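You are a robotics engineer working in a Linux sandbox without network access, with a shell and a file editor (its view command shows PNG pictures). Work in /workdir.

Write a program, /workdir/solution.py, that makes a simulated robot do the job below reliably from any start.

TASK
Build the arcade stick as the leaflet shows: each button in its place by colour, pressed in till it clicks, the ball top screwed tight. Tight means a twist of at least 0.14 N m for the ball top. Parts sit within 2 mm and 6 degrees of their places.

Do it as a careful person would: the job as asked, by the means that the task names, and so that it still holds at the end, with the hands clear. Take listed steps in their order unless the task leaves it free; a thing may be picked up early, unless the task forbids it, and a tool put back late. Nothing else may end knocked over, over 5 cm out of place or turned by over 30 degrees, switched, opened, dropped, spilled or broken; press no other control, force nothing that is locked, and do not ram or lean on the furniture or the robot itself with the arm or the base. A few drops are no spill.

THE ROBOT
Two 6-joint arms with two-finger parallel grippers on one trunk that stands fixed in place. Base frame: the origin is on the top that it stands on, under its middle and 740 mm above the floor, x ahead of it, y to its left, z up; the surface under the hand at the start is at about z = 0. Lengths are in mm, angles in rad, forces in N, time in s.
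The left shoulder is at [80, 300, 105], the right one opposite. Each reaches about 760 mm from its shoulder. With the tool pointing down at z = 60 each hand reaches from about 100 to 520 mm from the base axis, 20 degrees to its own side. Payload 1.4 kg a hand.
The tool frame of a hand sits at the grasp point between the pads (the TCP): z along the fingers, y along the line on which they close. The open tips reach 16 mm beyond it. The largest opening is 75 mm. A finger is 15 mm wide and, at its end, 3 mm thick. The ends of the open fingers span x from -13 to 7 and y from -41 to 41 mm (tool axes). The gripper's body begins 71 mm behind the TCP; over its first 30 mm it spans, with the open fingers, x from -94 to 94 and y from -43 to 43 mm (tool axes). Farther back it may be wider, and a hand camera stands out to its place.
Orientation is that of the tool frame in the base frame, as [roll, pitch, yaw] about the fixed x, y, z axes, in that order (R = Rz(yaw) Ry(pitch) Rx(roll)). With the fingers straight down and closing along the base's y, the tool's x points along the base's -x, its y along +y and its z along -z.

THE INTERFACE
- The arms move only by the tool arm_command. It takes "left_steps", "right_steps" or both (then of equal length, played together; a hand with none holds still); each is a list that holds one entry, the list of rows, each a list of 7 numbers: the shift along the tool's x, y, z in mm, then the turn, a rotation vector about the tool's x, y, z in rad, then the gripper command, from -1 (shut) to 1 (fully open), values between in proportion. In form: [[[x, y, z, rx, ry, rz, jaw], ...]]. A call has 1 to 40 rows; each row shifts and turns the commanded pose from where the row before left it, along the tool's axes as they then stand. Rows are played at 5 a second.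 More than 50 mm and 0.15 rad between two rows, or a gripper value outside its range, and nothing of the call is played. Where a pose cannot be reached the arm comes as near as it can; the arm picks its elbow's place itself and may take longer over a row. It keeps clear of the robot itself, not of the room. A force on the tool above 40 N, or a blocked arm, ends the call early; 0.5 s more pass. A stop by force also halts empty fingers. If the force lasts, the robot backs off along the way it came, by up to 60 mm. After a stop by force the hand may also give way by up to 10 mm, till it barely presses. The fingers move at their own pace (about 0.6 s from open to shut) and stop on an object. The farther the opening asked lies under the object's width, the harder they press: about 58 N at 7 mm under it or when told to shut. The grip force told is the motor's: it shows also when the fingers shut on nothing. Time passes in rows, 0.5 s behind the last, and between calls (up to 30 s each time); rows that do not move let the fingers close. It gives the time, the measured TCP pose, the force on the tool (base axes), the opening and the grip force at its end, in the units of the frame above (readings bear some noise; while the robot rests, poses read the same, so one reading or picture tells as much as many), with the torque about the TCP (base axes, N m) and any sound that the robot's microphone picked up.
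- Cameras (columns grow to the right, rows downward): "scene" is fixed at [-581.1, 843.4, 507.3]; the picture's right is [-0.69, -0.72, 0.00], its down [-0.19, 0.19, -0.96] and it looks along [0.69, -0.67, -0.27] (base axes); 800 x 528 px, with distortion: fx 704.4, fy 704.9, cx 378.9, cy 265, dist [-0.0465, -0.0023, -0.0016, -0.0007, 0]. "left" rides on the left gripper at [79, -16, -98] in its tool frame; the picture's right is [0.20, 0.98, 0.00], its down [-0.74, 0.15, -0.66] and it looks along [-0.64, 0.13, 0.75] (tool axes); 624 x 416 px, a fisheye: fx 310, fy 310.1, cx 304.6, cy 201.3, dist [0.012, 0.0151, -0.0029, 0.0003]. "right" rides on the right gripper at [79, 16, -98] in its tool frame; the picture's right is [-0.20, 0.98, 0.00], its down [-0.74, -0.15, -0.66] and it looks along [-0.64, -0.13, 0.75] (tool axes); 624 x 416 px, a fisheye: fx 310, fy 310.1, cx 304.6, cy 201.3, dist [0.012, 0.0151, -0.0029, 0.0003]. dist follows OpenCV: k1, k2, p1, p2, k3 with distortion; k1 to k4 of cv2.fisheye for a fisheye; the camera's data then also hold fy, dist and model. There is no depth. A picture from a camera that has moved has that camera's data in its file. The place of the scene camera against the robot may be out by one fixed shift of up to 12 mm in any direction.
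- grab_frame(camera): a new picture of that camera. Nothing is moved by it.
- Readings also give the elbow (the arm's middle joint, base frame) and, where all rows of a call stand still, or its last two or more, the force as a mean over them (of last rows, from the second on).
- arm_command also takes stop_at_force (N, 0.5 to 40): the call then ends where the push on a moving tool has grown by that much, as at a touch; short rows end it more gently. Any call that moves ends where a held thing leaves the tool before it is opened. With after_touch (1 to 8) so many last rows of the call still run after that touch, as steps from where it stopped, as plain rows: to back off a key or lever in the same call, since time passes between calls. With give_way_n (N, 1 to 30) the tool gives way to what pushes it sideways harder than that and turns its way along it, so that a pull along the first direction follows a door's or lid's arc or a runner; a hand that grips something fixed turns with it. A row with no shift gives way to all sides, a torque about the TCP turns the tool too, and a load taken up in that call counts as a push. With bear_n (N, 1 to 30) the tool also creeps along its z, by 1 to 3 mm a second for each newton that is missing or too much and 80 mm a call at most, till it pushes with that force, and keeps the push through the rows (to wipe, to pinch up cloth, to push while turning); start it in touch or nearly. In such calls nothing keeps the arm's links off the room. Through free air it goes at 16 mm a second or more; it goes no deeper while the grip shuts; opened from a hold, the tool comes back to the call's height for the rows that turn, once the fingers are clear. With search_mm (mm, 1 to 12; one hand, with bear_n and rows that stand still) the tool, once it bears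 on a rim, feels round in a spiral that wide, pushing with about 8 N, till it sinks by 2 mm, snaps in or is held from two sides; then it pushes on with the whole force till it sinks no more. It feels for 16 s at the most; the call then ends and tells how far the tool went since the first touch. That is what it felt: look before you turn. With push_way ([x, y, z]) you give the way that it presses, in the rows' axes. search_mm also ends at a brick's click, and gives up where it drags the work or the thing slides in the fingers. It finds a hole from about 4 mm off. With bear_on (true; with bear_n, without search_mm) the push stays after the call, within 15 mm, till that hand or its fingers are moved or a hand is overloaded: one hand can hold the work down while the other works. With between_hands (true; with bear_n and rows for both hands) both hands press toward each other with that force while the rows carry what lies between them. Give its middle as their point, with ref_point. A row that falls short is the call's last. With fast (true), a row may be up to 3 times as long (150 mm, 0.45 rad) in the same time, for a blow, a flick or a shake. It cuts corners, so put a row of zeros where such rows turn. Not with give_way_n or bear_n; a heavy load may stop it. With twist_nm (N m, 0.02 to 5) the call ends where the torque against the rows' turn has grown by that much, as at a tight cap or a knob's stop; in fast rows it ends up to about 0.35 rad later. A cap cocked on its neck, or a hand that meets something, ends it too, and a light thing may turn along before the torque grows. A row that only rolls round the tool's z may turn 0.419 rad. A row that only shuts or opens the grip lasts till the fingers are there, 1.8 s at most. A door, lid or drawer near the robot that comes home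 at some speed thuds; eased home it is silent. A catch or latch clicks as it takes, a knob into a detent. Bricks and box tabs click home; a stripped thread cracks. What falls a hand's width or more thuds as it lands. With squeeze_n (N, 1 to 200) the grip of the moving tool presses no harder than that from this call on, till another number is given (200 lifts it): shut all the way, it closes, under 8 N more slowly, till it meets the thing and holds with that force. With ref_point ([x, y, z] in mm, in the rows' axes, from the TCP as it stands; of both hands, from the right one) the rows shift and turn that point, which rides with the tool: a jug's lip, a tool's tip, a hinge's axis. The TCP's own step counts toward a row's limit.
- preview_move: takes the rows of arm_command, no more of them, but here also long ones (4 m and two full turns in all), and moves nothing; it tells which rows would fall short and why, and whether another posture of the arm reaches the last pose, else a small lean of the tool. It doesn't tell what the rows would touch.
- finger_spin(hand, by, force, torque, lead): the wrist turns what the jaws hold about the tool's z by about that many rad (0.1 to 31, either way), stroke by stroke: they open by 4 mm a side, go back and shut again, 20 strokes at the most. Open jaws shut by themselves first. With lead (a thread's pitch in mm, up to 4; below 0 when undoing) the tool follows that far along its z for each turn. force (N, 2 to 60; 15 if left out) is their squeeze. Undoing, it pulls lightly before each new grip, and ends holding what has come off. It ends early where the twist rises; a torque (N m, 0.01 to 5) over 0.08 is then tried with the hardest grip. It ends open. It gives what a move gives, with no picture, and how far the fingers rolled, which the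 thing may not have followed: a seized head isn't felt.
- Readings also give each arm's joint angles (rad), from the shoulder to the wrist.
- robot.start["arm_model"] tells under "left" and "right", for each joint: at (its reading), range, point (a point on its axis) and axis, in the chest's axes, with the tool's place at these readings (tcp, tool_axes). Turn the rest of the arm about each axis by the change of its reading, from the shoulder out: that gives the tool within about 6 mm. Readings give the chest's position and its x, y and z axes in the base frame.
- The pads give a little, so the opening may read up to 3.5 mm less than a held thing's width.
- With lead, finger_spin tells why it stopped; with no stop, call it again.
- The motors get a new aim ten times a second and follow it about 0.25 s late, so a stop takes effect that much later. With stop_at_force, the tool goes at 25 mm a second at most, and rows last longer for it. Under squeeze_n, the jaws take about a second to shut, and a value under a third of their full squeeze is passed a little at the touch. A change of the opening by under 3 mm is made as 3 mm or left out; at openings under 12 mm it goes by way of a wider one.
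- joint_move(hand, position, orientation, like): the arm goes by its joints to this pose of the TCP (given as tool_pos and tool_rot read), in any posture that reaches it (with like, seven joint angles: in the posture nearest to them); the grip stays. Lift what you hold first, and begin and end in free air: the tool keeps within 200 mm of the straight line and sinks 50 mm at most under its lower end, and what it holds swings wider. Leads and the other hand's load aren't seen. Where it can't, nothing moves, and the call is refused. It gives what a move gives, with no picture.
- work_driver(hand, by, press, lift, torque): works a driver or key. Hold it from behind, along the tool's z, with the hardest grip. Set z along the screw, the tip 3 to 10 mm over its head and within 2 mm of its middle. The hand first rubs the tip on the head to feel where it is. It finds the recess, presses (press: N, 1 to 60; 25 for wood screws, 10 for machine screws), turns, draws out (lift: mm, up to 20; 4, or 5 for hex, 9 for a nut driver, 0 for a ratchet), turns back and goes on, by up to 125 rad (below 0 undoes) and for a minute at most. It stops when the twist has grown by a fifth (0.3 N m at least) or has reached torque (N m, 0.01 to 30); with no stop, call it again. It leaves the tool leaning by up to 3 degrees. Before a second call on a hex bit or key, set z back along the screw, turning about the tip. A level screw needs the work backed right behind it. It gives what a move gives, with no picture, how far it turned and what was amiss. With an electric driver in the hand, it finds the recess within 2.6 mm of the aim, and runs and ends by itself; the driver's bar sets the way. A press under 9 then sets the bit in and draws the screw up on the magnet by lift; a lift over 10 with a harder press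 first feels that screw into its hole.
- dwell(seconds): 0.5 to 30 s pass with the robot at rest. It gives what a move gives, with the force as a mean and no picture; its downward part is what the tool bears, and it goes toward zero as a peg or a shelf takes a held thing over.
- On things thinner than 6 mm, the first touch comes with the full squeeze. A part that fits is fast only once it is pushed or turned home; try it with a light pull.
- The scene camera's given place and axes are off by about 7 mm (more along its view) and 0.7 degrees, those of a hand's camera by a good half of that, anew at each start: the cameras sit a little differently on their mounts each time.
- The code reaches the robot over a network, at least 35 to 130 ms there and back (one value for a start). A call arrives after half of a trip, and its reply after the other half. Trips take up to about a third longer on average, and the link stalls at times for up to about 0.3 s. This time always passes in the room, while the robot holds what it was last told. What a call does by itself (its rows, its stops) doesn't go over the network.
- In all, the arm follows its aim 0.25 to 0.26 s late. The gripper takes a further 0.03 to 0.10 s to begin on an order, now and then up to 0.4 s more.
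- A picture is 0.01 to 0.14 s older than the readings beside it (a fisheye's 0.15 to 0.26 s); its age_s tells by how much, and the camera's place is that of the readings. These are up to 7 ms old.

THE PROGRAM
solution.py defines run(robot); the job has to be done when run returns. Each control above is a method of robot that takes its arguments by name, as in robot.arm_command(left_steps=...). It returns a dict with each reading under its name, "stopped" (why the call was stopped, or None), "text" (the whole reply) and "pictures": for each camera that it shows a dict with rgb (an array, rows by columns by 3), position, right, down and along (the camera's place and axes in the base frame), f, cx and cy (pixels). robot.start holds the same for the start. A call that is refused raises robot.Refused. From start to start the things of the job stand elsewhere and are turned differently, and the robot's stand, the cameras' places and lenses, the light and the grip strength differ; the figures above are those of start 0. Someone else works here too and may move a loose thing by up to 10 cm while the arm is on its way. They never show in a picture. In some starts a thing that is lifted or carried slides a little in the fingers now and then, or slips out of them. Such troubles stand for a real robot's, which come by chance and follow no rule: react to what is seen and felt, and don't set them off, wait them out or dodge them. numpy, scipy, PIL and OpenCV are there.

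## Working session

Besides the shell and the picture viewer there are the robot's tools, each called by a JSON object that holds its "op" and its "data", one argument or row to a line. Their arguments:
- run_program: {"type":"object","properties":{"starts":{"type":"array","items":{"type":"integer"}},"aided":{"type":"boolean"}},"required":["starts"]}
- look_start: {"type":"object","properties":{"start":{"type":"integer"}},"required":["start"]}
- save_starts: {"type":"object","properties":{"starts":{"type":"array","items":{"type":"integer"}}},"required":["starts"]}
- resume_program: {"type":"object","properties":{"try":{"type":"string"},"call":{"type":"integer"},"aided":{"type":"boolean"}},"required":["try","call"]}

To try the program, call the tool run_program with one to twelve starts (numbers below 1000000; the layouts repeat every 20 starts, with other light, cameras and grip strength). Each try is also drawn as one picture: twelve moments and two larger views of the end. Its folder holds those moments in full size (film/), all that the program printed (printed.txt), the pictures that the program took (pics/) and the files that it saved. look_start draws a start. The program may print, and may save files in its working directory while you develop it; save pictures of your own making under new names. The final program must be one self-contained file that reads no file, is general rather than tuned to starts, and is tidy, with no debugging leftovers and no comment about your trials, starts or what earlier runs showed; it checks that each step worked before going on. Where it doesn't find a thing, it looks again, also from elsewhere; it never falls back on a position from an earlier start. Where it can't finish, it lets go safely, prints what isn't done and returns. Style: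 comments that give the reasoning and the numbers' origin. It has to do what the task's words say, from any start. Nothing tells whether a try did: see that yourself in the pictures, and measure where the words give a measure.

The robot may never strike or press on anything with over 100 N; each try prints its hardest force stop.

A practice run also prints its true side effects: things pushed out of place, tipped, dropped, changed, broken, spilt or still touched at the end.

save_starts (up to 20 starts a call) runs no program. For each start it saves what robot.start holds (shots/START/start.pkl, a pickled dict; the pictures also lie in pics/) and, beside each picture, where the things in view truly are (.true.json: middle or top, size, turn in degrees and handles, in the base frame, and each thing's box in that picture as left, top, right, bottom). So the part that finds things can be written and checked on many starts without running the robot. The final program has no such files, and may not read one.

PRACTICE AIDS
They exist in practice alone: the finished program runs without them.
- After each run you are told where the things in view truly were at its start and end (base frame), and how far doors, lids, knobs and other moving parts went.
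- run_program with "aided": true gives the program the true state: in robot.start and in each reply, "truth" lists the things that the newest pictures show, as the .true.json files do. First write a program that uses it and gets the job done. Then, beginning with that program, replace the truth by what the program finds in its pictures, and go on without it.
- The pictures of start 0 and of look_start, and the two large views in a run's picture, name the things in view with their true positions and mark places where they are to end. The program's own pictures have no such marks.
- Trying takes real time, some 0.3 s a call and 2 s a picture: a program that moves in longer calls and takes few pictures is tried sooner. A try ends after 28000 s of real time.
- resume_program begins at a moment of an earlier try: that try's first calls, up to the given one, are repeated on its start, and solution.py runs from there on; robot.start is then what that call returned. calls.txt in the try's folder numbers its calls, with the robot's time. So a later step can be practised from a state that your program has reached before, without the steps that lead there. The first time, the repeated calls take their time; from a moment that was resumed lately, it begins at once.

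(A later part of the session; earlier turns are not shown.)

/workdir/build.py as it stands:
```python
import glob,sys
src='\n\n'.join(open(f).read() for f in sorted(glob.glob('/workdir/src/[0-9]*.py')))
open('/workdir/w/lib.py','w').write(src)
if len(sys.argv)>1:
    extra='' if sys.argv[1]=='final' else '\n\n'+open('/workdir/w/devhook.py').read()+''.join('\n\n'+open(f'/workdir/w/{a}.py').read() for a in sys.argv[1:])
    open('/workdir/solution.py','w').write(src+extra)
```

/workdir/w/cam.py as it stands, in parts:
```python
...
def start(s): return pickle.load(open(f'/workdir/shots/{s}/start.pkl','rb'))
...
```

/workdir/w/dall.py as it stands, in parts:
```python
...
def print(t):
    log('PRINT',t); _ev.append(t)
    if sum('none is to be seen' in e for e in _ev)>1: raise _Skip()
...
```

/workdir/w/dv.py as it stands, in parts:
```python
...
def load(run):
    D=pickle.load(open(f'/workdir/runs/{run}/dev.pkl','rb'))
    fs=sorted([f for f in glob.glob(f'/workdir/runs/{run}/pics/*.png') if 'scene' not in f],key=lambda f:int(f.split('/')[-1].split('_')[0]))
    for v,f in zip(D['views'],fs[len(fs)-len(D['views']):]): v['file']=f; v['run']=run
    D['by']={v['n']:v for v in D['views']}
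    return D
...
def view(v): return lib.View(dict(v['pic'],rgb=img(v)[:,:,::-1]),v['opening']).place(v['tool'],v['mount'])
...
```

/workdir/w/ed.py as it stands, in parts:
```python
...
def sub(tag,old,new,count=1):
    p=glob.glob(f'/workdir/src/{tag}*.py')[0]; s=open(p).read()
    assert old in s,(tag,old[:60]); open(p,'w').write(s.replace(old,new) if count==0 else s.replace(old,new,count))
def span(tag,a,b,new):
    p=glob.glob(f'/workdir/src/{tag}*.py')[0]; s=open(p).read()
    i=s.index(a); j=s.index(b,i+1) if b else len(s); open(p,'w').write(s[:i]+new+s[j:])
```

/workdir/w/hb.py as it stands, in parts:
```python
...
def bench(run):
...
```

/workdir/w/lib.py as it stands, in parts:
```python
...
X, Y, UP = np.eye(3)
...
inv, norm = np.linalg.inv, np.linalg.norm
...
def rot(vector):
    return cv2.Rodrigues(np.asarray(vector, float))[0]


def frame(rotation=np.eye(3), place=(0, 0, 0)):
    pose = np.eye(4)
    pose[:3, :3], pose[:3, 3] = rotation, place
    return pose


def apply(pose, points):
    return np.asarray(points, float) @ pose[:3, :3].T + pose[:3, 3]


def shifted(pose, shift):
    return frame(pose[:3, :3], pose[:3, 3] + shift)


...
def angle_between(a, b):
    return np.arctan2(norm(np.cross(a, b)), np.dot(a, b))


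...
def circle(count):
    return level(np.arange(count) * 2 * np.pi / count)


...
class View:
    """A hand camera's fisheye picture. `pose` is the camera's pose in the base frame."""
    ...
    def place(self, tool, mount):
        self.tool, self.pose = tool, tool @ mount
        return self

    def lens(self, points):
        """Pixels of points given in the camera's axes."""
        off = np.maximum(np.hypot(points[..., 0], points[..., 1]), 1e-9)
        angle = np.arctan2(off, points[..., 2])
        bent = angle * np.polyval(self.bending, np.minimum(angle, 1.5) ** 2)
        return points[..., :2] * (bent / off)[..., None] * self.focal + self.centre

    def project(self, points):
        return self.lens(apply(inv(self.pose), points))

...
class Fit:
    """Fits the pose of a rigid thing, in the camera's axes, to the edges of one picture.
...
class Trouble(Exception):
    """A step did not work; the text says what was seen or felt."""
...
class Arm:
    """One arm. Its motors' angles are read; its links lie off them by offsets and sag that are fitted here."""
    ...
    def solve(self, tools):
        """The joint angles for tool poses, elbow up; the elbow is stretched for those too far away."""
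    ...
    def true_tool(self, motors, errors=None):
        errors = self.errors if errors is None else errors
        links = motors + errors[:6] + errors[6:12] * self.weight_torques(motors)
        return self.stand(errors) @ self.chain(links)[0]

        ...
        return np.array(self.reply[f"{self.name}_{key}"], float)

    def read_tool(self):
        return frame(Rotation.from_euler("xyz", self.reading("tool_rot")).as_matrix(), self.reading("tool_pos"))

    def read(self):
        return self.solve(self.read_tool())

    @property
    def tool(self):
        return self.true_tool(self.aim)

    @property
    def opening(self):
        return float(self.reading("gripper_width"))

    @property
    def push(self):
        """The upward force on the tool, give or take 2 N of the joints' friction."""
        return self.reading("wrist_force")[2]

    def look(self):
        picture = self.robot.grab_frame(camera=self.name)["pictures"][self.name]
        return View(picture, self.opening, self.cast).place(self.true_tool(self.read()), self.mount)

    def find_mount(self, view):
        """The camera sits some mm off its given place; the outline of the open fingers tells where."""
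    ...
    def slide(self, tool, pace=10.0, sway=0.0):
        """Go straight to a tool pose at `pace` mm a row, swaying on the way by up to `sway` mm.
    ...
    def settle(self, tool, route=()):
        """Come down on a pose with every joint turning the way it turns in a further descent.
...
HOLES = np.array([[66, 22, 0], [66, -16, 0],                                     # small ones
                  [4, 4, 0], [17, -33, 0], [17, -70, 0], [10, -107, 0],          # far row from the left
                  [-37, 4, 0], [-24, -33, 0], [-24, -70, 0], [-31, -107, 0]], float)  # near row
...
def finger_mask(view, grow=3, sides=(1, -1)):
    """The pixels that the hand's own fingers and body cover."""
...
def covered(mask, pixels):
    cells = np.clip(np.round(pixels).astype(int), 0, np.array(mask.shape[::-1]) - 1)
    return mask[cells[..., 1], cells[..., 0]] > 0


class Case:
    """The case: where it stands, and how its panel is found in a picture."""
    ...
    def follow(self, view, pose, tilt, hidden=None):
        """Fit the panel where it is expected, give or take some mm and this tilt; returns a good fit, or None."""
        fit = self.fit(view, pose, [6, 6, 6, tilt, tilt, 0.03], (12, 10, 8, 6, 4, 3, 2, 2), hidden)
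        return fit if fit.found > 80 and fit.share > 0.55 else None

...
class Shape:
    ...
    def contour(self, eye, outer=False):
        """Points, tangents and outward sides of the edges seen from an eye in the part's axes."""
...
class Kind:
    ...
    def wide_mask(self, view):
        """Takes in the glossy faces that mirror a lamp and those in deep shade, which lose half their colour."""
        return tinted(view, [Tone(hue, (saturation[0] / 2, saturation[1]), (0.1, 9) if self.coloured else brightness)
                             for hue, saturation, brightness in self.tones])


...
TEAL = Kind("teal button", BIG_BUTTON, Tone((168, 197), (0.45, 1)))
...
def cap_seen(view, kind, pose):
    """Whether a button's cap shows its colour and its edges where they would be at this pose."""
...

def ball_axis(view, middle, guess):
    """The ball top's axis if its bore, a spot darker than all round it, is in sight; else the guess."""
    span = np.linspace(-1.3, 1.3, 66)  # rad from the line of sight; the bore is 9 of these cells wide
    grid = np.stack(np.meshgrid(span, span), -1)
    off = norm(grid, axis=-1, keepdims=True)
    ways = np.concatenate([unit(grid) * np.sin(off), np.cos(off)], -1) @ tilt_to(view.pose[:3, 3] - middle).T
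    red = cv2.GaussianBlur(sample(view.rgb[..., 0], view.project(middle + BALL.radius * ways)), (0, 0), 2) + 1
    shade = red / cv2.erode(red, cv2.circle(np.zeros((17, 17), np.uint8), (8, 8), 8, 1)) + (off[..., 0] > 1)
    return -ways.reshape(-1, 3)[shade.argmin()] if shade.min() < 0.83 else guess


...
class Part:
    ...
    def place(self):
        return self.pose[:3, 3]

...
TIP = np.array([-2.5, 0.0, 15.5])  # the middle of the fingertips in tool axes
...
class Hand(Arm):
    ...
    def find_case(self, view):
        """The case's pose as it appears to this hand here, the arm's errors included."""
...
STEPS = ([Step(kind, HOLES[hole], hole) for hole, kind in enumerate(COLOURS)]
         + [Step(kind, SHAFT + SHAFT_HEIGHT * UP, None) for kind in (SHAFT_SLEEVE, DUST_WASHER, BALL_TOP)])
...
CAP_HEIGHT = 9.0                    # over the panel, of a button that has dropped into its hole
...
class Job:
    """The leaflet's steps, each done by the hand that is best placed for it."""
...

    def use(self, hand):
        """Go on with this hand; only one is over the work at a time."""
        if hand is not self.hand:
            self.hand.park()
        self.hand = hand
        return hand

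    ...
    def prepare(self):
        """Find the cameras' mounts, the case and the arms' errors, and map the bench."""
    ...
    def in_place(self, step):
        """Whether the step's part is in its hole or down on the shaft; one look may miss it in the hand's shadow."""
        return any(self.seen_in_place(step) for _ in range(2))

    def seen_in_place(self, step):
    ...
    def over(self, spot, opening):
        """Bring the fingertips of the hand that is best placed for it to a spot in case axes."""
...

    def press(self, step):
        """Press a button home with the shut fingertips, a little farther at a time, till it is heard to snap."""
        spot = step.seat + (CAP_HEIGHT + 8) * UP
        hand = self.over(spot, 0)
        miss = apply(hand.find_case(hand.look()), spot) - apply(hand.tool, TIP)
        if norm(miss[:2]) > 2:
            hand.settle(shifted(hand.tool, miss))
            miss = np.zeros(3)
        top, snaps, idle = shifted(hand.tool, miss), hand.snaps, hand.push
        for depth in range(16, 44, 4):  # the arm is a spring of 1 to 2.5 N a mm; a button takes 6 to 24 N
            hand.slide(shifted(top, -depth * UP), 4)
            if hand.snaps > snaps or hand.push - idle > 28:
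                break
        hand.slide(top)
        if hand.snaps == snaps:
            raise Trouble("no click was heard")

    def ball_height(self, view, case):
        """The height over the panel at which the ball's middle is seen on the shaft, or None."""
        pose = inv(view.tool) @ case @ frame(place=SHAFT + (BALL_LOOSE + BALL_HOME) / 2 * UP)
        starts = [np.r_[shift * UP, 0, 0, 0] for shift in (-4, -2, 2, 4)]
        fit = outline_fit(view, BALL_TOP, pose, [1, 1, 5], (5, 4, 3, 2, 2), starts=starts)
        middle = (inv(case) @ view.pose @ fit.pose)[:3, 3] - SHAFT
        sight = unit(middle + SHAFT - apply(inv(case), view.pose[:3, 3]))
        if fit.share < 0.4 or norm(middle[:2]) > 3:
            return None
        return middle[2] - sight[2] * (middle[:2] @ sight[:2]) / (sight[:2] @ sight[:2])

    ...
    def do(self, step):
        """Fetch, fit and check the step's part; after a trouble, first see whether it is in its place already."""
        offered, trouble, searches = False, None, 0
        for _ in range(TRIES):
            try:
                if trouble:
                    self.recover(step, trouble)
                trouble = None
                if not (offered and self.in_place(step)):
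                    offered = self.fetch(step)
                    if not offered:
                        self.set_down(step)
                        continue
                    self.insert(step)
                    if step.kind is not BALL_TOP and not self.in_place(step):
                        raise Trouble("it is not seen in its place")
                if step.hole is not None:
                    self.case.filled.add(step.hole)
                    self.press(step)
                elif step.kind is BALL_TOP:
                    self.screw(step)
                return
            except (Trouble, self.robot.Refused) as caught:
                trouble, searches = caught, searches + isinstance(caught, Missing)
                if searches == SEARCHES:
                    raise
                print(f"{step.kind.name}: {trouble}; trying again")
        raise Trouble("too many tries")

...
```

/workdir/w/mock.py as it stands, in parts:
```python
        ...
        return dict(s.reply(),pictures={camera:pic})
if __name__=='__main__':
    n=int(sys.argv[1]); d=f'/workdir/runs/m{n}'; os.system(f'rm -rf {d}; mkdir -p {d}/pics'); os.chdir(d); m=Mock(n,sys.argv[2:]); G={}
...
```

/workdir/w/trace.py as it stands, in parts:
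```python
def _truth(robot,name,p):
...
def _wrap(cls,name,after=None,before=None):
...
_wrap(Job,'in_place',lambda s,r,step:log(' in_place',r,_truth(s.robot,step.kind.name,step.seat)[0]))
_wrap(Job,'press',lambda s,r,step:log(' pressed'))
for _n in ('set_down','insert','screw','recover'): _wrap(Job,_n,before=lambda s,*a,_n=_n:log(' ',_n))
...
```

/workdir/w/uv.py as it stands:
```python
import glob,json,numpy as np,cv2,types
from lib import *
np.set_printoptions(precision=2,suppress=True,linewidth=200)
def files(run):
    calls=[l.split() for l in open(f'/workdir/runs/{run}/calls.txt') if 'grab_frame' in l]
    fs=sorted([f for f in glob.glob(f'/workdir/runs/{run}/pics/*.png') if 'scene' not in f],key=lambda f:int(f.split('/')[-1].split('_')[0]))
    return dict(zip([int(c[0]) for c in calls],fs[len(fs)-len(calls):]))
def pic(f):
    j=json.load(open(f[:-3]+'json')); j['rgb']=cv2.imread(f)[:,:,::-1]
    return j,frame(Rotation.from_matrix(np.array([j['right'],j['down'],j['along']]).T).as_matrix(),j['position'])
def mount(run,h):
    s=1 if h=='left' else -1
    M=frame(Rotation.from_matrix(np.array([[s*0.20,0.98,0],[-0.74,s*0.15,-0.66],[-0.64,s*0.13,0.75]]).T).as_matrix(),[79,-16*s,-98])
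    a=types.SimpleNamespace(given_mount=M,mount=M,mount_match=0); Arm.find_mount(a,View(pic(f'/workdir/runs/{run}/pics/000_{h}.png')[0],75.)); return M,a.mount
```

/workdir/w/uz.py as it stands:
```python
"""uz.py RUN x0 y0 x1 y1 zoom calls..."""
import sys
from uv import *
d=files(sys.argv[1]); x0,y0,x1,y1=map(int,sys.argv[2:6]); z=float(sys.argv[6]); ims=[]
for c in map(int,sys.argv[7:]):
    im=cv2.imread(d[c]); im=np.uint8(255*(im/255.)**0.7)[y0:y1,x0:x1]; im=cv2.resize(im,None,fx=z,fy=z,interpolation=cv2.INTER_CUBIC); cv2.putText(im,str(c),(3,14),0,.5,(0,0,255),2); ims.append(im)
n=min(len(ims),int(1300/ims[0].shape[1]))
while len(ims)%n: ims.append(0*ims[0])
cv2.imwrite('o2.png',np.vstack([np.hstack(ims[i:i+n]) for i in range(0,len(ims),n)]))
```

View /workdir/w/o.png

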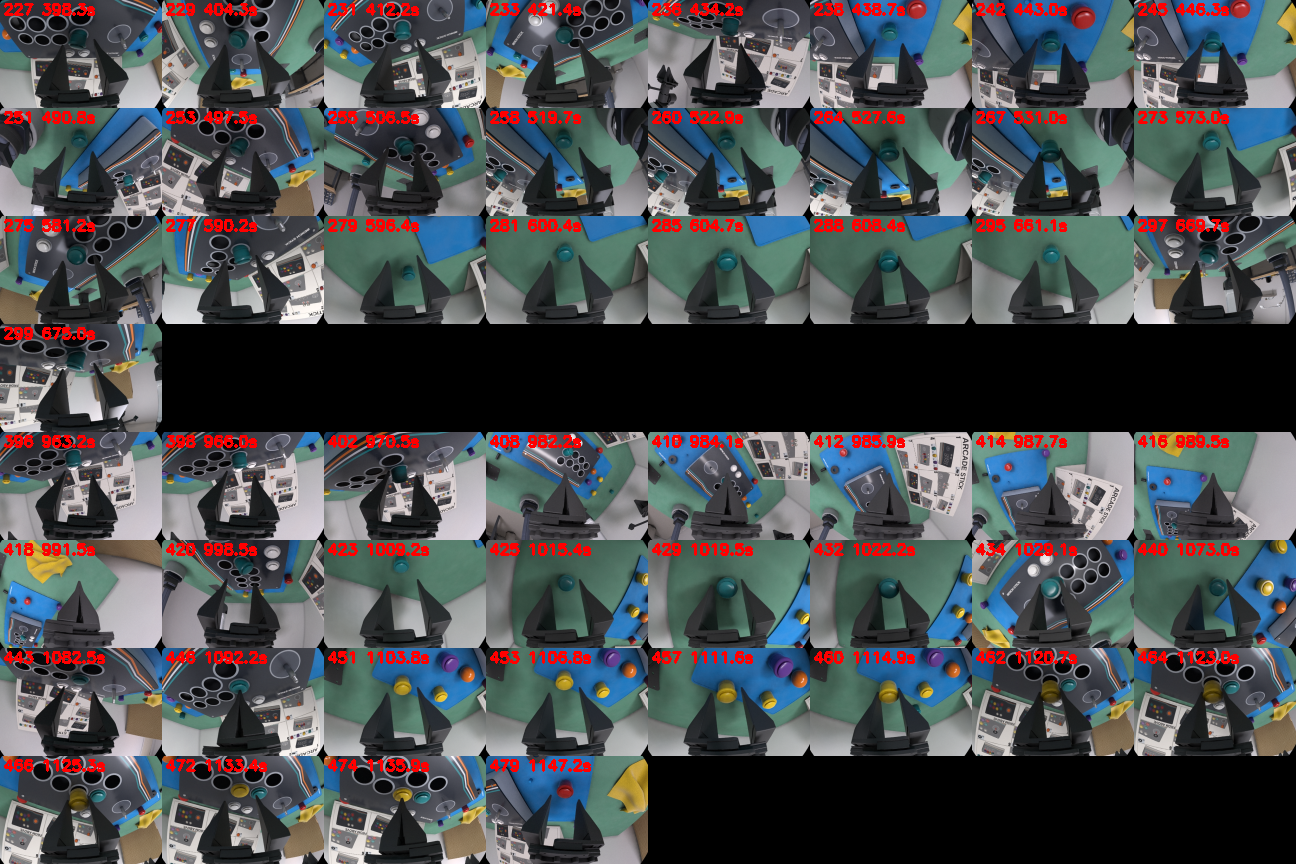

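```bash
cd /workdir/w; ls ../runs/032_start818738/film; python3 - <<'E'
from uv import *
d=files('032_start818738')
# pictures in which the colour between the fingers is yellow
out=[]
for c,f in d.items():
    im=cv2.imread(f)[130:190,290:340].reshape(-1,3).astype(int); y=((im[:,2]-im[:,0]>60)&(im[:,1]-im[:,0]>45)&(im[:,1]>0.7*im[:,2])).mean()
    if y>.3: out.append(c)
print(out)
E
```

```text
00_0s.png
01_41s.png
02_99s.png
03_152s.png
04_214s.png
05_299s.png
06_464s.png
07_655s.png
08_810s.png
09_965s.png
10_1191s.png
11_1374s.png
[150, 154, 157, 159, 161, 163, 169, 171, 301, 303, 307, 310, 332, 334, 338, 341, 343, 345, 347, 350, 353, 355, 357, 360, 362, 364, 366, 369, 371, 373, 376, 378, 380, 383, 385, 387, 390, 392, 394, 397, 399, 401, 408, 415, 418, 432, 434, 438, 441, 443, 445, 447, 450, 453, 455, 458, 461, 463, 465, 467, 469, 471, 474, 476, 479, 482, 484, 487, 490, 492, 494, 496, 498, 501, 504, 506, 508, 511, 514, 516, 518, 521, 534, 536, 540, 543, 545, 547, 549, 555, 557]
```

```bash
cd /workdir/w; python3 uz.py 032_start818738 225 70 385 240 1.6 310 332 334 338 341 347 350 360 401 408 434 438 441 447 450 521 536 540 549 555
```

```text
(no output)
```

View /workdir/w/o2.png

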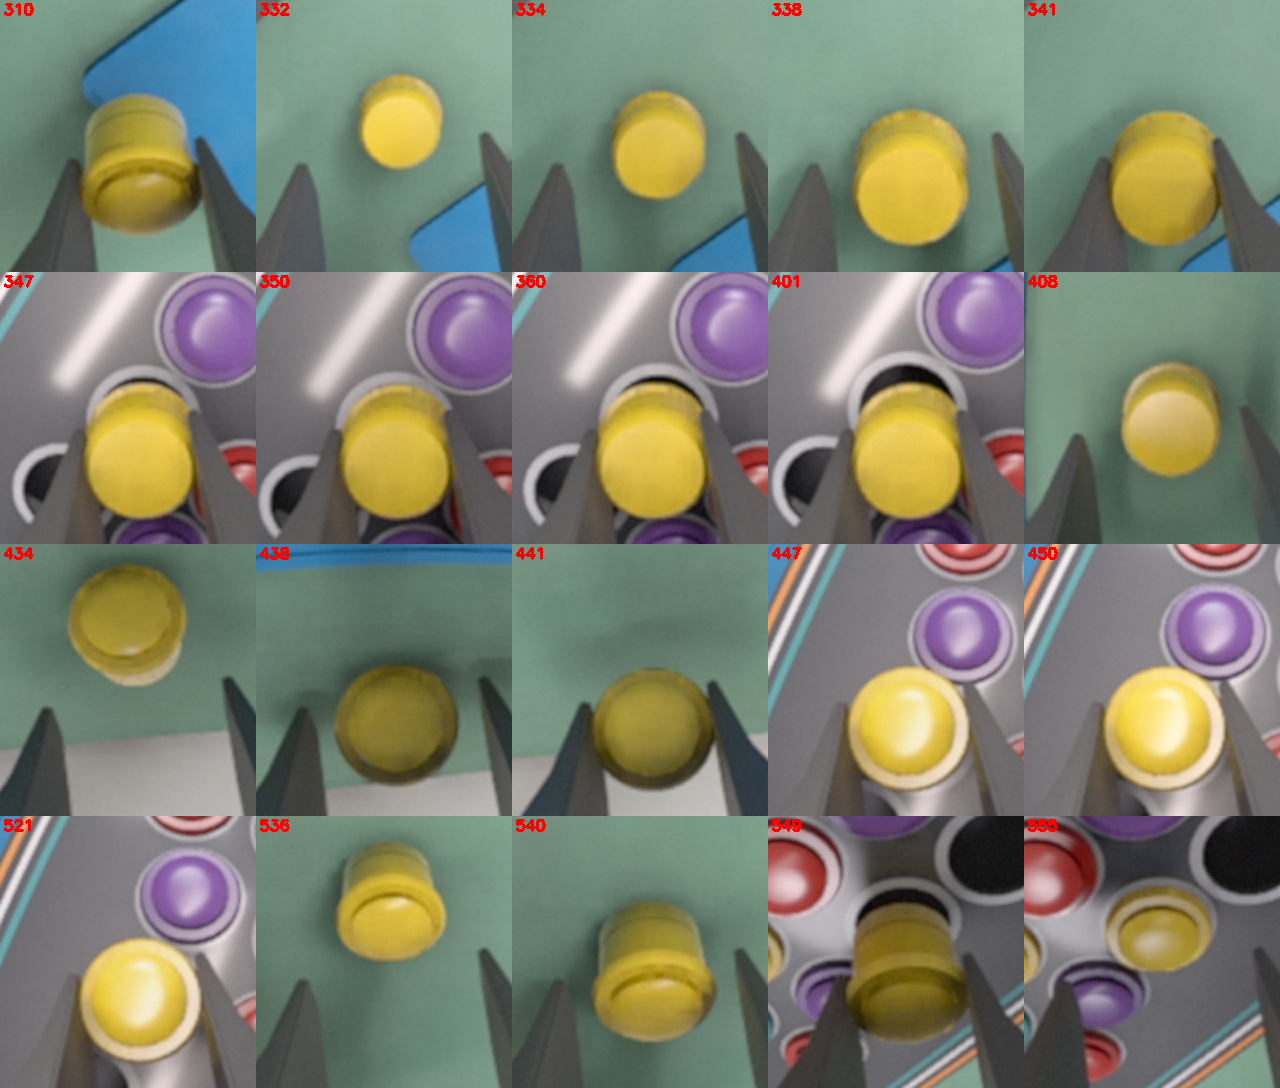

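{"op": "save_starts", "data": {
  "starts": [526834]
}}

```text
shots/526834: start.pkl, pics/000_scene.true.json, pics/000_right.true.json, pics/000_left.true.json
```

```bash
cd /workdir; cat > w/res.py <<'E'
import os as _os
def _resumed(robot):
    now=robot.start; robot.start=st=_pk.load(open('/workdir/shots/526834/start.pkl','rb'))
    job=Job(robot)
    for h in job.hands:
        h.find_mount(View(st['pictures'][h.name],75.)); h.reply=now; h.aim=h.read(); h.jaw=h.opening
    F='/workdir/w/state526834.pkl'
    if _os.path.exists(F):
        S=_pk.load(open(F,'rb'))
        for h in job.hands: h.errors,h.cast,h.mount=S[h.name]
        job.case.pose=S['case']; job.bench.__dict__.update(S['bench']); job.hands[1].parked=True
    else:
        job.case.filled={0,1,2}; job.prepare()
        S={h.name:(h.errors,h.cast,h.mount) for h in job.hands}; S['case']=job.case.pose
        S['bench']={k:getattr(job.bench,k) for k in('mat','leaflet','table','clutter','spots')}
        _pk.dump(S,open('state526834.pkl','wb'))
    job.case.filled={0,1}
    return job
def _tt(robot):
    t,T=_truth(robot,'teal',HOLES[2]); return _r(t-HOLES[2]),T['tilt']
E
cat > w/res1.py <<'E'
def _run(robot):
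    job=_resumed(robot); step=STEPS[2]
    for _ in range(3):
        print('seen',job.seen_in_place(step),_tt(robot))
    for h in job.hands: h.failed.clear()
    spot=step.seat+38*UP; hand=job.over(spot,0)
    miss=apply(hand.find_case(hand.look()),spot)-apply(hand.tool,TIP); hand.settle(shifted(hand.tool,miss))
    top,idle=hand.tool,hand.push
    for depth in range(6,60,2):
        hand.slide(shifted(top,-depth*UP),4); hand.look()
        print(depth,round(hand.push-idle,1),_tt(robot),hand.snaps)
        if hand.snaps or hand.push-idle>28: break
    hand.slide(top)
E
python3 build.py trace res res1
```

```text
(no output)
```

{"op": "resume_program", "data": {
  "try": "032_start526834",
  "call": 141,
  "aided": true
}}

```text
start 526834: the program ran to its end; ended at 391 s after 99 calls; force stops 0; side effects: none; picture: runs/034_start526834/film.png
truly, at the start (base frame, mm): shaft sleeve middle [144.0, 235.0, 6.0], turned 85.0 degrees; dust washer middle [195.0, 206.0, 12.0], turned -90.0 degrees; teal button middle [446.0, 197.0, 19.0], turned -97.0 degrees; yellow button middle [313.0, -285.0, 20.0], turned 43.0 degrees; red button middle [272.0, 251.0, 20.0], turned 56.0 degrees; purple button middle [257.0, -221.0, 20.0], turned 71.0 degrees; red button middle [430.0, -157.0, 20.0], turned -121.0 degrees; purple button middle [434.0, 288.0, 20.0], turned 162.0 degrees; yellow button middle [222.0, -311.0, 20.0], turned -64.0 degrees; teal button middle [325.0, 205.0, 20.0], turned 5.0 degrees; small white button middle [347.0, 304.0, 20.0], turned -153.0 degrees; small white button middle [431.0, -314.0, 20.0], turned 47.0 degrees; ball top middle [320.0, -204.0, 21.0], turned -90.0 degrees; microfibre cloth middle [285.0, 462.0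, 15.0], its own corners [[369.0, 430.0, 9.0], [307.0, 485.0, 1.0], [165.0, 510.0, 1.0], [307.0, 359.0, 1.0]], 26% lying open; arcade stick case middle [300.0, -14.0, 48.0], turned -90.0 degrees; arcade kit mat middle [300.0, -14.0, 7.0], turned -90.0 degrees
truly, at the end (base frame, mm): shaft sleeve middle [144.0, 235.0, 6.0], turned 85.0 degrees; dust washer middle [195.0, 206.0, 12.0], turned -90.0 degrees; teal button middle [304.0, -10.0, 48.0], turned -158.0 degrees; yellow button middle [313.0, -285.0, 20.0], turned 42.0 degrees; red button middle [272.0, 251.0, 20.0], turned 56.0 degrees; purple button middle [257.0, -221.0, 20.0], turned 71.0 degrees; red button middle [430.0, -157.0, 20.0], turned -121.0 degrees; purple button middle [434.0, 288.0, 20.0], turned 162.0 degrees; yellow button middle [222.0, -311.0, 20.0], turned -64.0 degrees; teal button middle [325.0, 205.0, 20.0], turned 5.0 degrees; small white button middle [366.0, -30.0, 48.0], turned 162.0 degrees; small white button middle [366.0, 8.0, 48.0], turned 92.0 degrees; ball top middle [320.0, -204.0, 21.0], turned -90.0 degrees; arcade stick case middle [300.0, -14.0, 48.0], turned -90.0 degrees; arcade kit mat middle [300.0, -14.0, 7.0], turned -90.0 degrees; microfibre cloth middle [285.0, 462.0, 15.0], its own corners [[369.0, 430.0, 9.0], [307.0, 485.0, 1.0], [165.0, 510.0, 1.0], [307.0, 359.0, 1.0]], 26% lying open
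seen False ([1.0, -2.0, 8.0], 15)
seen False ([1.0, -2.0, 8.0], 15)
seen False ([1.0, -2.0, 8.0], 15)
6 0.6 ([1.0, -2.0, 8.0], 15) 0
8 2.4 ([1.0, -2.0, 8.0], 15) 0
10 1.9 ([1.0, -2.0, 8.0], 15) 0
12 3.0 ([1.0, -2.0, 7.0], 13) 0
14 6.0 ([0.0, -2.0, 7.0], 14) 0
16 1.5 ([0.0, 0.0, -7.0], 0) 0
18 2.2 ([0.0, 0.0, -7.0], 0) 0
20 0.4 ([0.0, 0.0, -7.0], 0) 0
22 2.1 ([0.0, 0.0, -7.0], 0) 0
24 2.0 ([0.0, 0.0, -7.0], 0) 0
26 1.9 ([0.0, 0.0, -7.0], 0) 0
28 5.3 ([1.0, 0.0, -7.0], 3) 0
30 8.1 ([1.0, 0.0, -7.0], 4) 0
32 12.0 ([0.0, 0.0, -8.0], 0) 1
```

```bash
cd /workdir; python3 build.py final; cmp solution.py /tmp/solution_030.py && echo restored
```

```text
restored
```

```bash
cd /workdir; cp runs/034_start526834/state526834.pkl w/; sed -n 60,200p src/40_case.py; cat w/ed.py; ls runs | grep -E '^02[5-8]' | tr '\n' ' '
```

```text
        yield turn, pattern


PRINT, OUTLINE, RING_PATTERNS = panel_print(), panel_outline(), list(ring_patterns())


def finger_mask(view, grow=3, sides=(1, -1)):
    """The pixels that the hand's own fingers and body cover."""
    mask = np.zeros(view.rgb.shape[:2], np.uint8)
    for sign in sides:
        corners = apply(view.tool, (np.vstack([FINGER, [5.5, 3.4, -58.6]]) + view.opening / 2 * Y) * [1, sign, 1])
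        for face in ([0, 1, 2, 3, 6], [3, 4, 5, 6]):
            ring = np.vstack([np.linspace(corners[a], corners[b], 6) for a, b in zip(face, np.roll(face, -1))])
            cv2.fillPoly(mask, [np.round(view.project(ring)).astype(np.int32)], 1)
        roots = view.project(corners[[0, 5, 6]])
        feet = np.vstack([roots + [-25, 110], roots + [25, 110]])
        cv2.fillConvexPoly(mask, cv2.convexHull(np.vstack([roots, feet]).astype(np.int32)), 1)
    mask[int(view.project(apply(view.tool, [-67, 0, -53]))[1]):] = 1
    return cv2.dilate(mask, np.ones((2 * grow + 1,) * 2, np.uint8))


def silhouette(view, points):
    """The pixels that a convex body with these points on it covers."""
    hull = cv2.convexHull(np.round(view.project(np.reshape(points, (-1, 3)))).astype(np.int32))
    return cv2.fillConvexPoly(np.zeros(view.rgb.shape[:2], np.uint8), hull, 1)


def covered(mask, pixels):
    cells = np.clip(np.round(pixels).astype(int), 0, np.array(mask.shape[::-1]) - 1)
    return mask[cells[..., 1], cells[..., 0]] > 0


class Case:
    """The case: where it stands, and how its panel is found in a picture."""

    def __init__(self):
        self.pose = None
        self.filled = set()  # holes that have a button in them

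    def silhouette(self, view, margin=0.0, depth=0.0):
        """The pixels that the panel covers, grown by a margin and with this much of the walls under it."""
        top = OUTLINE[0] + margin * OUTLINE[1]
        return silhouette(view, apply(self.pose, [top, top - depth * UP]))

    def fit(self, view, pose, spread, reaches, hidden=None):
        """Fit the panel, taken to lie at `pose`; the result's `tool` is where the tool then truly is."""
        mask = finger_mask(view) if hidden is None else hidden
        # The arm errs mostly by a turn about its fingertips, so the fit turns about them too.
        pivot = apply(inv(pose), view.tool[:3, 3])

        def edges(placed):
            eye = inv(placed)[:3, 3] + pivot
            points, facing, rim_of = PRINT
            keep = ~np.isin(rim_of, list(self.filled))
            for k in self.filled:  # a seated button stands 7 mm proud and hides what lies behind it
                for height in (3, 7):
                    passing = points + (eye - points) * height / eye[2]
                    keep &= norm((passing - HOLES[k])[:, :2], axis=1) > HOLE_RADII[k] + 4.5 - height * 0.8
            # Only a side that faces away from the camera shows the panel's own edge against the table.
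            far = np.sum((OUTLINE[0] - eye) * OUTLINE[1], 1) > 20
            printed = np.arange(keep.sum() + far.sum()) < keep.sum()
            points = np.vstack([points[keep], OUTLINE[0][far]]) - pivot
            facing = np.vstack([facing[keep], OUTLINE[1][far]])
            pixels = view.lens(apply(placed, points))
            wide = norm(view.lens(apply(placed, points + facing)) - pixels, axis=1) > 0.55
            use = view.inside(pixels) & ~covered(mask, pixels) & (wide | ~printed)
            return (points[use], np.cross(facing[use], UP), facing[use],
                    lambda a, b: np.where(printed[use, None], whiter(a, b), brighter(a, b)))

        fit = Fit(view, edges, inv(view.pose) @ pose @ frame(place=pivot), spread, reaches)
        fit.case = view.pose @ fit.pose @ frame(place=-pivot)
        fit.tool = pose @ inv(fit.case) @ view.tool
        return fit

    def follow(self, view, pose, tilt, hidden=None):
        """Fit the panel where it is expected, give or take some mm and this tilt; returns a good fit, or None."""
        fit = self.fit(view, pose, [6, 6, 6, tilt, tilt, 0.03], (12, 10, 8, 6, 4, 3, 2, 2), hidden)
        return fit if fit.found > 80 and fit.share > 0.55 else None

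    def search(self, view):
        """Look for the pattern of rings anywhere and at any turn; returns a good fit, or None."""
        grid = PLAN[:, 80:-80] + PANEL_HEIGHT * UP
        pivot = frame(place=view.tool[:3, 3])
        for lean in (0, 0.05, -0.05, 0.1, -0.1):  # an uncalibrated camera's nod stretches the plan view
            nod = pivot @ frame(rot(lean * view.pose[:3, 0])) @ inv(pivot)
            pixels = view.project(apply(nod, grid))
            plan = sample(np.log(view.rgb.min(2) + 15), pixels)
            plan = ((plan - cv2.GaussianBlur(plan, (0, 0), 3)) * view.inside(pixels)).astype(np.float32)
            guesses = []
            for turn, pattern in RING_PATTERNS:
                _, score, _, (j, i) = cv2.minMaxLoc(cv2.matchTemplate(plan, pattern, cv2.TM_CCORR))
                guesses.append((score, turn, *grid[i + len(pattern) // 2, j + len(pattern) // 2, :2]))
            fits = [self.fit(view, nod @ frame(rot(turn * UP), [x, y, PANEL_HEIGHT]), [15] * 3 + [0.08] * 3,
                             (10, 10, 8, 6, 4, 3, 2, 2)) for _, turn, x, y in sorted(guesses)[-3:]]
            best = max(fits, key=lambda fit: fit.found)
            if best.found > 150 and best.share > 0.7:
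                return best
        return None


def colour_cast(view, case):
    """The camera's colour cast, from the white print of the case at this pose."""
    pixels = view.project(apply(case, PRINT[0] + 1.3 * PRINT[1]))
    pixels = pixels[view.inside(pixels) & ~covered(finger_mask(view), pixels)]
    white = np.median(sample(view.rgb, pixels[None])[0], 0)
    return white / white.mean() / PRINT_COLOUR


def calibrate(arms, case, sightings):
    """Fit the arms' errors and the case's place to the tool poses seen against the panel.

    Each sighting holds an arm, its motor angles, the tool's pose in case axes and that pose's covariance.
    """
    # What the errors may be: the task tells of 2 to 6 degrees, which lie mostly in the light wrist joints.
    spread = np.r_[0.012, 0.015, 0.025, 0.05, 0.05, 0.05, 1e-6, 0.001, 0.003, 0.005, 0.015, 0.005,
                   8, 5, 3, 0.008, 0.015, 1e-6]
    prior = np.r_[np.tile(1 / spread, len(arms)), 0, 0, 0]
    heading = np.arctan2(case.pose[1, 0], case.pose[0, 0])
    values = np.r_[np.concatenate([arm.errors for arm in arms]), case.pose[:2, 3], heading]

    def case_pose(v):
        return frame(rot(v[-1] * UP), [v[-3], v[-2], PANEL_HEIGHT])

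    for _ in range(4):
        normal, pull = np.diag(prior ** 2), prior ** 2 * values
        for arm, motors, seen, covariance in sightings:
            own = np.r_[18 * arms.index(arm) + np.arange(18), -3, -2, -1]

            def miss(v):
                return step_between(case_pose(v) @ seen, arm.true_tool(motors, v[:18]))

            now = miss(values[own])
            slope = np.stack([miss(values[own] + d) - now for d in 1e-5 * np.eye(21)], 1) / 1e-5
            # Play in the joints and the readings' noise add about 0.7 mm and 0.15 degrees to each sighting.
            weight = inv(covariance + np.diag(np.r_[[0.7] * 3, [0.0026] * 3] ** 2))
            normal[np.ix_(own, own)] += slope.T @ weight @ slope
            pull[own] += slope.T @ weight @ now
        values = values - np.linalg.solve(normal, pull)
    for k, arm in enumerate(arms):
        arm.errors = values[18 * k:18 * k + 18]
    case.pose = case_pose(values)
import glob
def sub(tag,old,new,count=1):
    p=glob.glob(f'/workdir/src/{tag}*.py')[0]; s=open(p).read()
    assert old in s,(tag,old[:60]); open(p,'w').write(s.replace(old,new) if count==0 else s.replace(old,new,count))
def span(tag,a,b,new):
    p=glob.glob(f'/workdir/src/{tag}*.py')[0]; s=open(p).read()
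    i=s.index(a); j=s.index(b,i+1) if b else len(s); open(p,'w').write(s[:i]+new+s[j:])
025_start160 025_start161 025_start162 025_start163 025_start164 025_start165 025_start166 025_start167 025_start168 025_start169 026_start170 026_start171 026_start172 026_start173 026_start174 026_start175 026_start176 026_start177 026_start178 026_start179 026_start183 026_start186 027_start200 027_start201 027_start202 027_start203 027_start204 027_start205 027_start206 027_start207 027_start208 027_start209 027_start210 027_start211 028_start223 028_start224 028_start232 028_start233 028_start234 028_start235 028_start236 028_start237 028_start238 028_start239 
```

```bash
cd /workdir/w; cat > wedge.py <<'E'
import time,pickle,sys
from uv import *
def wedged(view,kind,hole):
    shape,hidden=kind.shape,finger_mask(view)
    def edges(placed):
        points,tangents,facing=shape.contour(inv(placed)[:3,3])
        seen=apply(placed,points)
        use=(apply(inv(hole)@view.pose,seen)[:,2]>1)&~covered(hidden,view.lens(seen))
        return points[use],tangents[use],facing[use],differing
    poses=[hole@frame(rot(lean))@frame(place=rise*UP) for lean in (0*UP,*0.22*circle(6)) for rise in (1,6,11)]
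    fit=max((Fit(view,edges,inv(view.pose)@p,[1,1,3,.1,.1,.01],(5,4,3,2,2)) for p in poses),key=lambda f:f.share)
    pose=view.pose@fit.pose; P=inv(hole)@pose
    rings=-shape.foot+7*circle(24)-[[2*UP],[8*UP]]
    col=covered(kind.wide_mask(view),view.project(apply(pose,rings))).mean(1).min()
    return f'share {fit.share:.2f} n {fit.found} col {col:.2f} at {P[:3,3]} tilt {np.degrees(angle_between(P[:3,2],UP)):.0f} top {apply(P,-shape.foot)}'
if __name__=='__main__':
  run='032_start526834'; d=files(run); M={h:mount(run,h) for h in('left','right')}; S=pickle.load(open('state526834.pkl','rb'))
  for c in (142,144,159,161,197,199,227,229,253,255,275,277,297,299,318,320,443):
    h='left' if 'left' in d[c] else 'right'; j,cam=pic(d[c]); a=Arm(types.SimpleNamespace(start=pickle.load(open('../shots/526834/start.pkl','rb'))),h); a.errors,a.cast,a.mount=S[h]
    v=View(j,50,a.cast).place(a.true_tool(a.solve(cam@inv(a.given_mount))),a.mount)
    C=Case(); C.filled={0,1}; f=C.follow(v,S['case'],0.003)
    if not f: print(c,'no case'); continue
    t=time.time(); print(c,wedged(v,TEAL,f.case@frame(place=HOLES[2])),f'{time.time()-t:.1f}s',' | others',[wedged(v,TEAL,f.case@frame(place=HOLES[k]))[6:25] for k in(3,6)])
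E
OMP_NUM_THREADS=1 python3 wedge.py
```

```text
142 share 0.65 n 102 col 1.00 at [-0.08 -0.8   9.23] tilt 11 top [ 1.02 -3.81 25.06] 0.4s  | others ['0.22 n 34 col 0.00 ', '0.24 n 39 col 0.00 ']
144 share 0.72 n 114 col 1.00 at [-0.2  -1.67  9.13] tilt 14 top [ 1.29 -5.43 24.77] 0.4s  | others ['0.30 n 30 col 0.00 ', '0.31 n 52 col 0.00 ']
159 share 0.65 n 104 col 1.00 at [0.48 0.05 9.48] tilt 12 top [ 1.73 -3.   25.29] 0.4s  | others ['0.45 n 69 col 0.00 ', '0.32 n 48 col 0.00 ']
161 share 0.77 n 125 col 0.92 at [-0.46 -2.53  9.3 ] tilt 15 top [ 1.11 -6.34 24.92] 0.4s  | others ['0.29 n 34 col 0.00 ', '0.26 n 43 col 0.00 ']
197 share 0.60 n 93 col 1.00 at [ 2.21 -1.37  8.08] tilt 19 top [ 7.45 -2.17 23.34] 0.6s  | others ['0.23 n 37 col 0.00 ', '0.20 n 33 col 0.00 ']
199 share 0.59 n 94 col 1.00 at [ 2.28 -0.72  7.54] tilt 16 top [ 6.6  -0.46 23.1 ] 0.5s  | others ['0.22 n 36 col 0.00 ', '0.22 n 35 col 0.00 ']
227 share 0.54 n 88 col 0.42 at [ 2.14 -1.11  9.59] tilt 24 top [ 8.16 -3.98 24.3 ] 0.5s  | others ['0.24 n 33 col 0.00 ', '0.23 n 38 col 0.00 ']
229 share 0.38 n 63 col 1.00 at [2.83 0.66 7.07] tilt 8 top [ 4.83  1.58 23.07] 0.5s  | others ['0.25 n 43 col 0.00 ', '0.29 n 33 col 0.00 ']
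253 share 0.45 n 73 col 0.67 at [ 2.12 -1.64  9.91] tilt 10 top [ 4.85 -1.93 25.82] 0.4s  | others ['0.26 n 40 col 0.00 ', '0.21 n 35 col 0.00 ']
255 share 0.43 n 79 col 1.00 at [ 2.44 -0.24 10.61] tilt 14 top [ 5.09 -3.23 26.26] 0.5s  | others ['0.35 n 38 col 0.00 ', '0.28 n 27 col 0.00 ']
275 share 0.65 n 109 col 1.00 at [ 2.44 -0.18  7.78] tilt 21 top [ 8.02 -1.88 22.84] 0.5s  | others ['0.28 n 50 col 0.00 ', '0.28 n 29 col 0.00 ']
277 share 0.83 n 134 col 1.00 at [ 2.32 -0.55  9.63] tilt 23 top [ 8.   -3.24 24.5 ] 0.5s  | others ['0.23 n 35 col 0.00 ', '0.45 n 71 col 0.00 ']
297 share 0.42 n 55 col 0.88 at [0.02 2.12 9.52] tilt 17 top [ 0.1   6.97 24.92] 0.4s  | others ['0.42 n 63 col 0.00 ', '0.45 n 34 col 0.00 ']
299 share 0.38 n 47 col 0.54 at [ 2.3   0.92 10.6 ] tilt 19 top [ 7.11  3.17 25.85] 0.5s  | others ['0.50 n 63 col 0.00 ', '0.42 n 57 col 0.00 ']
318 share 0.49 n 65 col 0.00 at [ 2.45 -1.95 10.98] tilt 17 top [ 6.06 -4.98 26.42] 0.5s  | others ['0.46 n 38 col 0.00 ', '0.15 n 21 col 0.38 ']
320 share 0.47 n 76 col 0.92 at [ 1.17 -1.02 10.19] tilt 12 top [ 4.42 -1.99 25.98] 0.4s  | others ['0.24 n 37 col 0.25 ', '0.45 n 42 col 0.00 ']
443 share 0.38 n 46 col 0.00 at [ 1.64 -2.08  5.17] tilt 14 top [ 5.33 -3.24 20.85] 0.4s  | others ['0.42 n 42 col 0.00 ', '0.20 n 29 col 0.00 ']
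```

```bash
cd /workdir/w; diff -rq ../src /tmp/src_030; cat > e_.py <<'E'
from ed import *
sub('50','''def ball_axis(view, middle, guess):''','''def wedged(view, kind, hole):
    """Whether a button is seen to hang part-way in the hole at this pose, where it sticks at a lean of some 0.25 rad."""
    hidden = finger_mask(view)

    def edges(placed):
        points, tangents, facing = kind.shape.contour(inv(placed)[:3, 3])
        seen = apply(placed, points)
        use = (apply(inv(hole) @ view.pose, seen)[:, 2] > 1) & ~covered(hidden, view.lens(seen))
        return points[use], tangents[use], facing[use], differing

    guesses = [inv(view.pose) @ hole @ frame(rot(lean)) @ frame(place=rise * UP)
               for lean in (np.zeros(3), *0.25 * circle(8)) for rise in (1, 6, 11)]
    fits = [Fit(view, edges, guess, [1, 1, 3, 0.1, 0.1, 0.01], (5, 4, 3, 2, 2)) for guess in guesses]
    return any(fit.share > 0.5 and cap_seen(view, kind, view.pose @ fit.pose) for fit in fits)


def ball_axis(view, middle, guess):''')
sub('80','''        return any(self.seen_in_place(step) for _ in range(2))
''','''        return any(self.seen_in_place(step) or self.unwedge(step) and self.seen_in_place(step) for _ in range(2))
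''')
span('80','    def press(self, step):','    def ball_height','''    def push(self, spot, depths):
        """Push down from a spot in case axes with the shut fingertips, a little farther at a time, till a snap."""
        hand = self.over(spot, 0)
        miss = apply(hand.find_case(hand.look()), spot) - apply(hand.tool, TIP)
        if norm(miss[:2]) > 2:
            hand.settle(shifted(hand.tool, miss))
            miss = np.zeros(3)
        top, snaps, idle = shifted(hand.tool, miss), hand.snaps, hand.push
        for depth in depths:
            hand.slide(shifted(top, -depth * UP), 4)
            if hand.snaps > snaps or hand.push - idle > 28:  # a button takes 6 to 24 N
                break
        hand.slide(top)

    def unwedge(self, step):
        """If the step's button hangs cocked in its hole, push on it till it drops in; tells whether it did hang."""
        if step.hole is None:
            return False
        spot = step.seat + (step.kind.shape.height + 6) * UP
        hand = self.over(spot, 50)
        view = hand.look()
        hangs = wedged(view, step.kind, hand.find_case(view) @ frame(place=step.seat))
        if hangs:
            self.push(spot, np.arange(8, spot[2] - CAP_HEIGHT, 4))
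        return hangs

    def press(self, step, snaps):
        """Press a button home; there has to be one more than the `snaps` that were heard before it was fetched."""
        self.push(step.seat + (CAP_HEIGHT + 8) * UP, range(16, 44, 4))  # the arm is a spring of 1 to 2.5 N a mm
        if self.snaps == snaps:
            raise Trouble("no click was heard")

''')
sub('80','''    def use(self, hand):''','''    @property
    def snaps(self):
        return sum(hand.snaps for hand in self.hands)

    def use(self, hand):''')
sub('80','offered, trouble, searches = False, None, 0','offered, trouble, searches, snaps = False, None, 0, self.snaps')
sub('80','self.press(step)','self.press(step, snaps)')
E
python3 e_.py; sed -i "s/_wrap(Job,'press',lambda s,r,step:log(' pressed'))/_wrap(Job,'press',lambda s,r,*a:log(' pressed'))\n_wrap(Job,'unwedge',lambda s,r,step:step.hole is None or log(' UNWEDGE',r))/" trace.py
cat > res1.py <<'E'
_wrap(Hand,'slide',lambda s,r,*a:'unwedge' in [f.name for f in _tb.extract_stack()] and print(' F',round(s.push,1),end=''))
_wrap(Job,'unwedge',lambda s,r,step:print(' unwedge',r))
_wrap(Job,'seen_in_place',lambda s,r,step:print('seen',r,_tt(s.robot)))
def _run(robot):
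    job=_resumed(robot); step=STEPS[2]
    for _ in range(2):
        if job.in_place(step):
            job.case.filled.add(2); job.press(step,0); job.seen_in_place(step); break
E
cd ..; python3 build.py trace res res1; sed -n 249,253p runs/032_start526834/calls.txt
```

```text
249 489.1 s arm_command
250 490.7 s arm_command
251 490.8 s grab_frame
252 497.4 s arm_command
253 497.5 s grab_frame
```

{"op": "resume_program", "data": {
  "try": "032_start526834",
  "call": 141,
  "aided": true
}}

```text
start 526834: the program ran to its end; ended at 266 s after 21 calls; force stops 0; side effects: none; picture: runs/035_start526834/film.png
truly, at the start (base frame, mm): shaft sleeve middle [144.0, 235.0, 6.0], turned 85.0 degrees; dust washer middle [195.0, 206.0, 12.0], turned -90.0 degrees; teal button middle [446.0, 197.0, 19.0], turned -97.0 degrees; yellow button middle [313.0, -285.0, 20.0], turned 43.0 degrees; red button middle [272.0, 251.0, 20.0], turned 56.0 degrees; purple button middle [257.0, -221.0, 20.0], turned 71.0 degrees; red button middle [430.0, -157.0, 20.0], turned -121.0 degrees; purple button middle [434.0, 288.0, 20.0], turned 162.0 degrees; yellow button middle [222.0, -311.0, 20.0], turned -64.0 degrees; teal button middle [325.0, 205.0, 20.0], turned 5.0 degrees; small white button middle [347.0, 304.0, 20.0], turned -153.0 degrees; small white button middle [431.0, -314.0, 20.0], turned 47.0 degrees; ball top middle [320.0, -204.0, 21.0], turned -90.0 degrees; microfibre cloth middle [285.0, 462.0, 15.0], its own corners [[369.0, 430.0, 9.0], [307.0, 485.0, 1.0], [165.0, 510.0, 1.0], [307.0, 359.0, 1.0]], 26% lying open; arcade stick case middle [300.0, -14.0, 48.0], turned -90.0 degrees; arcade kit mat middle [300.0, -14.0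, 7.0], turned -90.0 degrees
truly, at the end (base frame, mm): shaft sleeve middle [144.0, 235.0, 6.0], turned 85.0 degrees; dust washer middle [195.0, 206.0, 12.0], turned -90.0 degrees; teal button middle [304.0, -10.0, 48.0], turned -156.0 degrees; yellow button middle [313.0, -285.0, 20.0], turned 42.0 degrees; purple button middle [257.0, -221.0, 20.0], turned 71.0 degrees; red button middle [430.0, -157.0, 20.0], turned -121.0 degrees; purple button middle [434.0, 288.0, 20.0], turned 162.0 degrees; yellow button middle [222.0, -311.0, 20.0], turned -64.0 degrees; teal button middle [325.0, 205.0, 20.0], turned 5.0 degrees; small white button middle [366.0, -30.0, 48.0], turned 162.0 degrees; small white button middle [366.0, 8.0, 48.0], turned 92.0 degrees; ball top middle [320.0, -204.0, 21.0], turned -90.0 degrees; arcade stick case middle [300.0, -14.0, 48.0], turned -90.0 degrees; arcade kit mat middle [300.0, -14.0, 7.0], turned -90.0 degrees; arcade stick leaflet middle [583.0, 6.0, 133.0], turned -89.0 degrees
seen False ([1.0, -2.0, 8.0], 15)
 F 1.1 F 3.2 F 8.5 F 0.5 F 1.4 F 4.3 F -1.3 unwedge True
seen True ([0.0, 0.0, -7.0], 0)
seen True ([0.0, 0.0, -8.0], 0)
```

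{"op": "resume_program", "data": {
  "try": "032_start526834",
  "call": 250,
  "aided": true
}}

```text
start 526834: the program ran to its end; ended at 579 s after 50 calls; force stops 0; side effects: none; picture: runs/036_start526834/film.png
truly, at the start (base frame, mm): shaft sleeve middle [144.0, 235.0, 6.0], turned 85.0 degrees; dust washer middle [195.0, 206.0, 12.0], turned -90.0 degrees; teal button middle [446.0, 197.0, 19.0], turned -97.0 degrees; yellow button middle [313.0, -285.0, 20.0], turned 43.0 degrees; red button middle [272.0, 251.0, 20.0], turned 56.0 degrees; purple button middle [257.0, -221.0, 20.0], turned 71.0 degrees; red button middle [430.0, -157.0, 20.0], turned -121.0 degrees; purple button middle [434.0, 288.0, 20.0], turned 162.0 degrees; yellow button middle [222.0, -311.0, 20.0], turned -64.0 degrees; teal button middle [325.0, 205.0, 20.0], turned 5.0 degrees; small white button middle [347.0, 304.0, 20.0], turned -153.0 degrees; small white button middle [431.0, -314.0, 20.0], turned 47.0 degrees; ball top middle [320.0, -204.0, 21.0], turned -90.0 degrees; microfibre cloth middle [285.0, 462.0, 15.0], its own corners [[369.0, 430.0, 9.0], [307.0, 485.0, 1.0], [165.0, 510.0, 1.0], [307.0, 359.0, 1.0]], 26% lying open; arcade stick case middle [300.0, -14.0, 48.0], turned -90.0 degrees; arcade kit mat middle [300.0, -14.0, 7.0], turned -90.0 degrees
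truly, at the end (base frame, mm): shaft sleeve middle [144.0, 235.0, 6.0], turned 85.0 degrees; dust washer middle [195.0, 206.0, 12.0], turned -90.0 degrees; teal button middle [307.0, -12.0, 65.0], turned -142.0 degrees; yellow button middle [313.0, -285.0, 20.0], turned 42.0 degrees; red button middle [272.0, 251.0, 20.0], turned 56.0 degrees; red button middle [430.0, -157.0, 20.0], turned -121.0 degrees; purple button middle [434.0, 288.0, 20.0], turned 162.0 degrees; yellow button middle [222.0, -311.0, 20.0], turned -64.0 degrees; teal button middle [127.0, 14.0, 16.0], turned -55.0 degrees; small white button middle [366.0, -30.0, 48.0], turned 162.0 degrees; small white button middle [366.0, 8.0, 48.0], turned 92.0 degrees; ball top middle [320.0, -204.0, 21.0], turned -90.0 degrees; arcade stick case middle [300.0, -14.0, 48.0], turned -90.0 degrees; arcade kit mat middle [300.0, -14.0, 7.0], turned -90.0 degrees; microfibre cloth middle [285.0, 462.0, 15.0], its own corners [[369.0, 430.0, 9.0], [307.0, 485.0, 1.0], [165.0, 510.0, 1.0], [307.0, 359.0, 1.0]], 26% lying open; arcade stick leaflet middle [583.0, 6.0, 133.0], turned -89.0 degrees
seen False ([3.0, -2.0, 9.0], 26)
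 F 1.2 F 6.9 F 11.5 F 18.4 F 23.6 F 25.5 F -1.4 unwedge True
seen False ([3.0, -2.0, 9.0], 25)
seen False ([3.0, -2.0, 9.0], 25)
 F 1.3 F 6.9 F 12.8 F 19.9 F 24.0 F 25.3 F -0.2 unwedge True
seen False ([3.0, -2.0, 9.0], 24)
seen False ([3.0, -2.0, 9.0], 24)
 F 0.5 F 4.5 F 10.1 F 15.3 F 20.5 F 24.5 F -0.4 unwedge True
seen False ([3.0, -2.0, 9.0], 24)
seen False ([3.0, -2.0, 9.0], 24)
 unwedge False
```

```bash
cd /workdir; cp /tmp/solution_030.py solution.py
```

```text
(no output)
```

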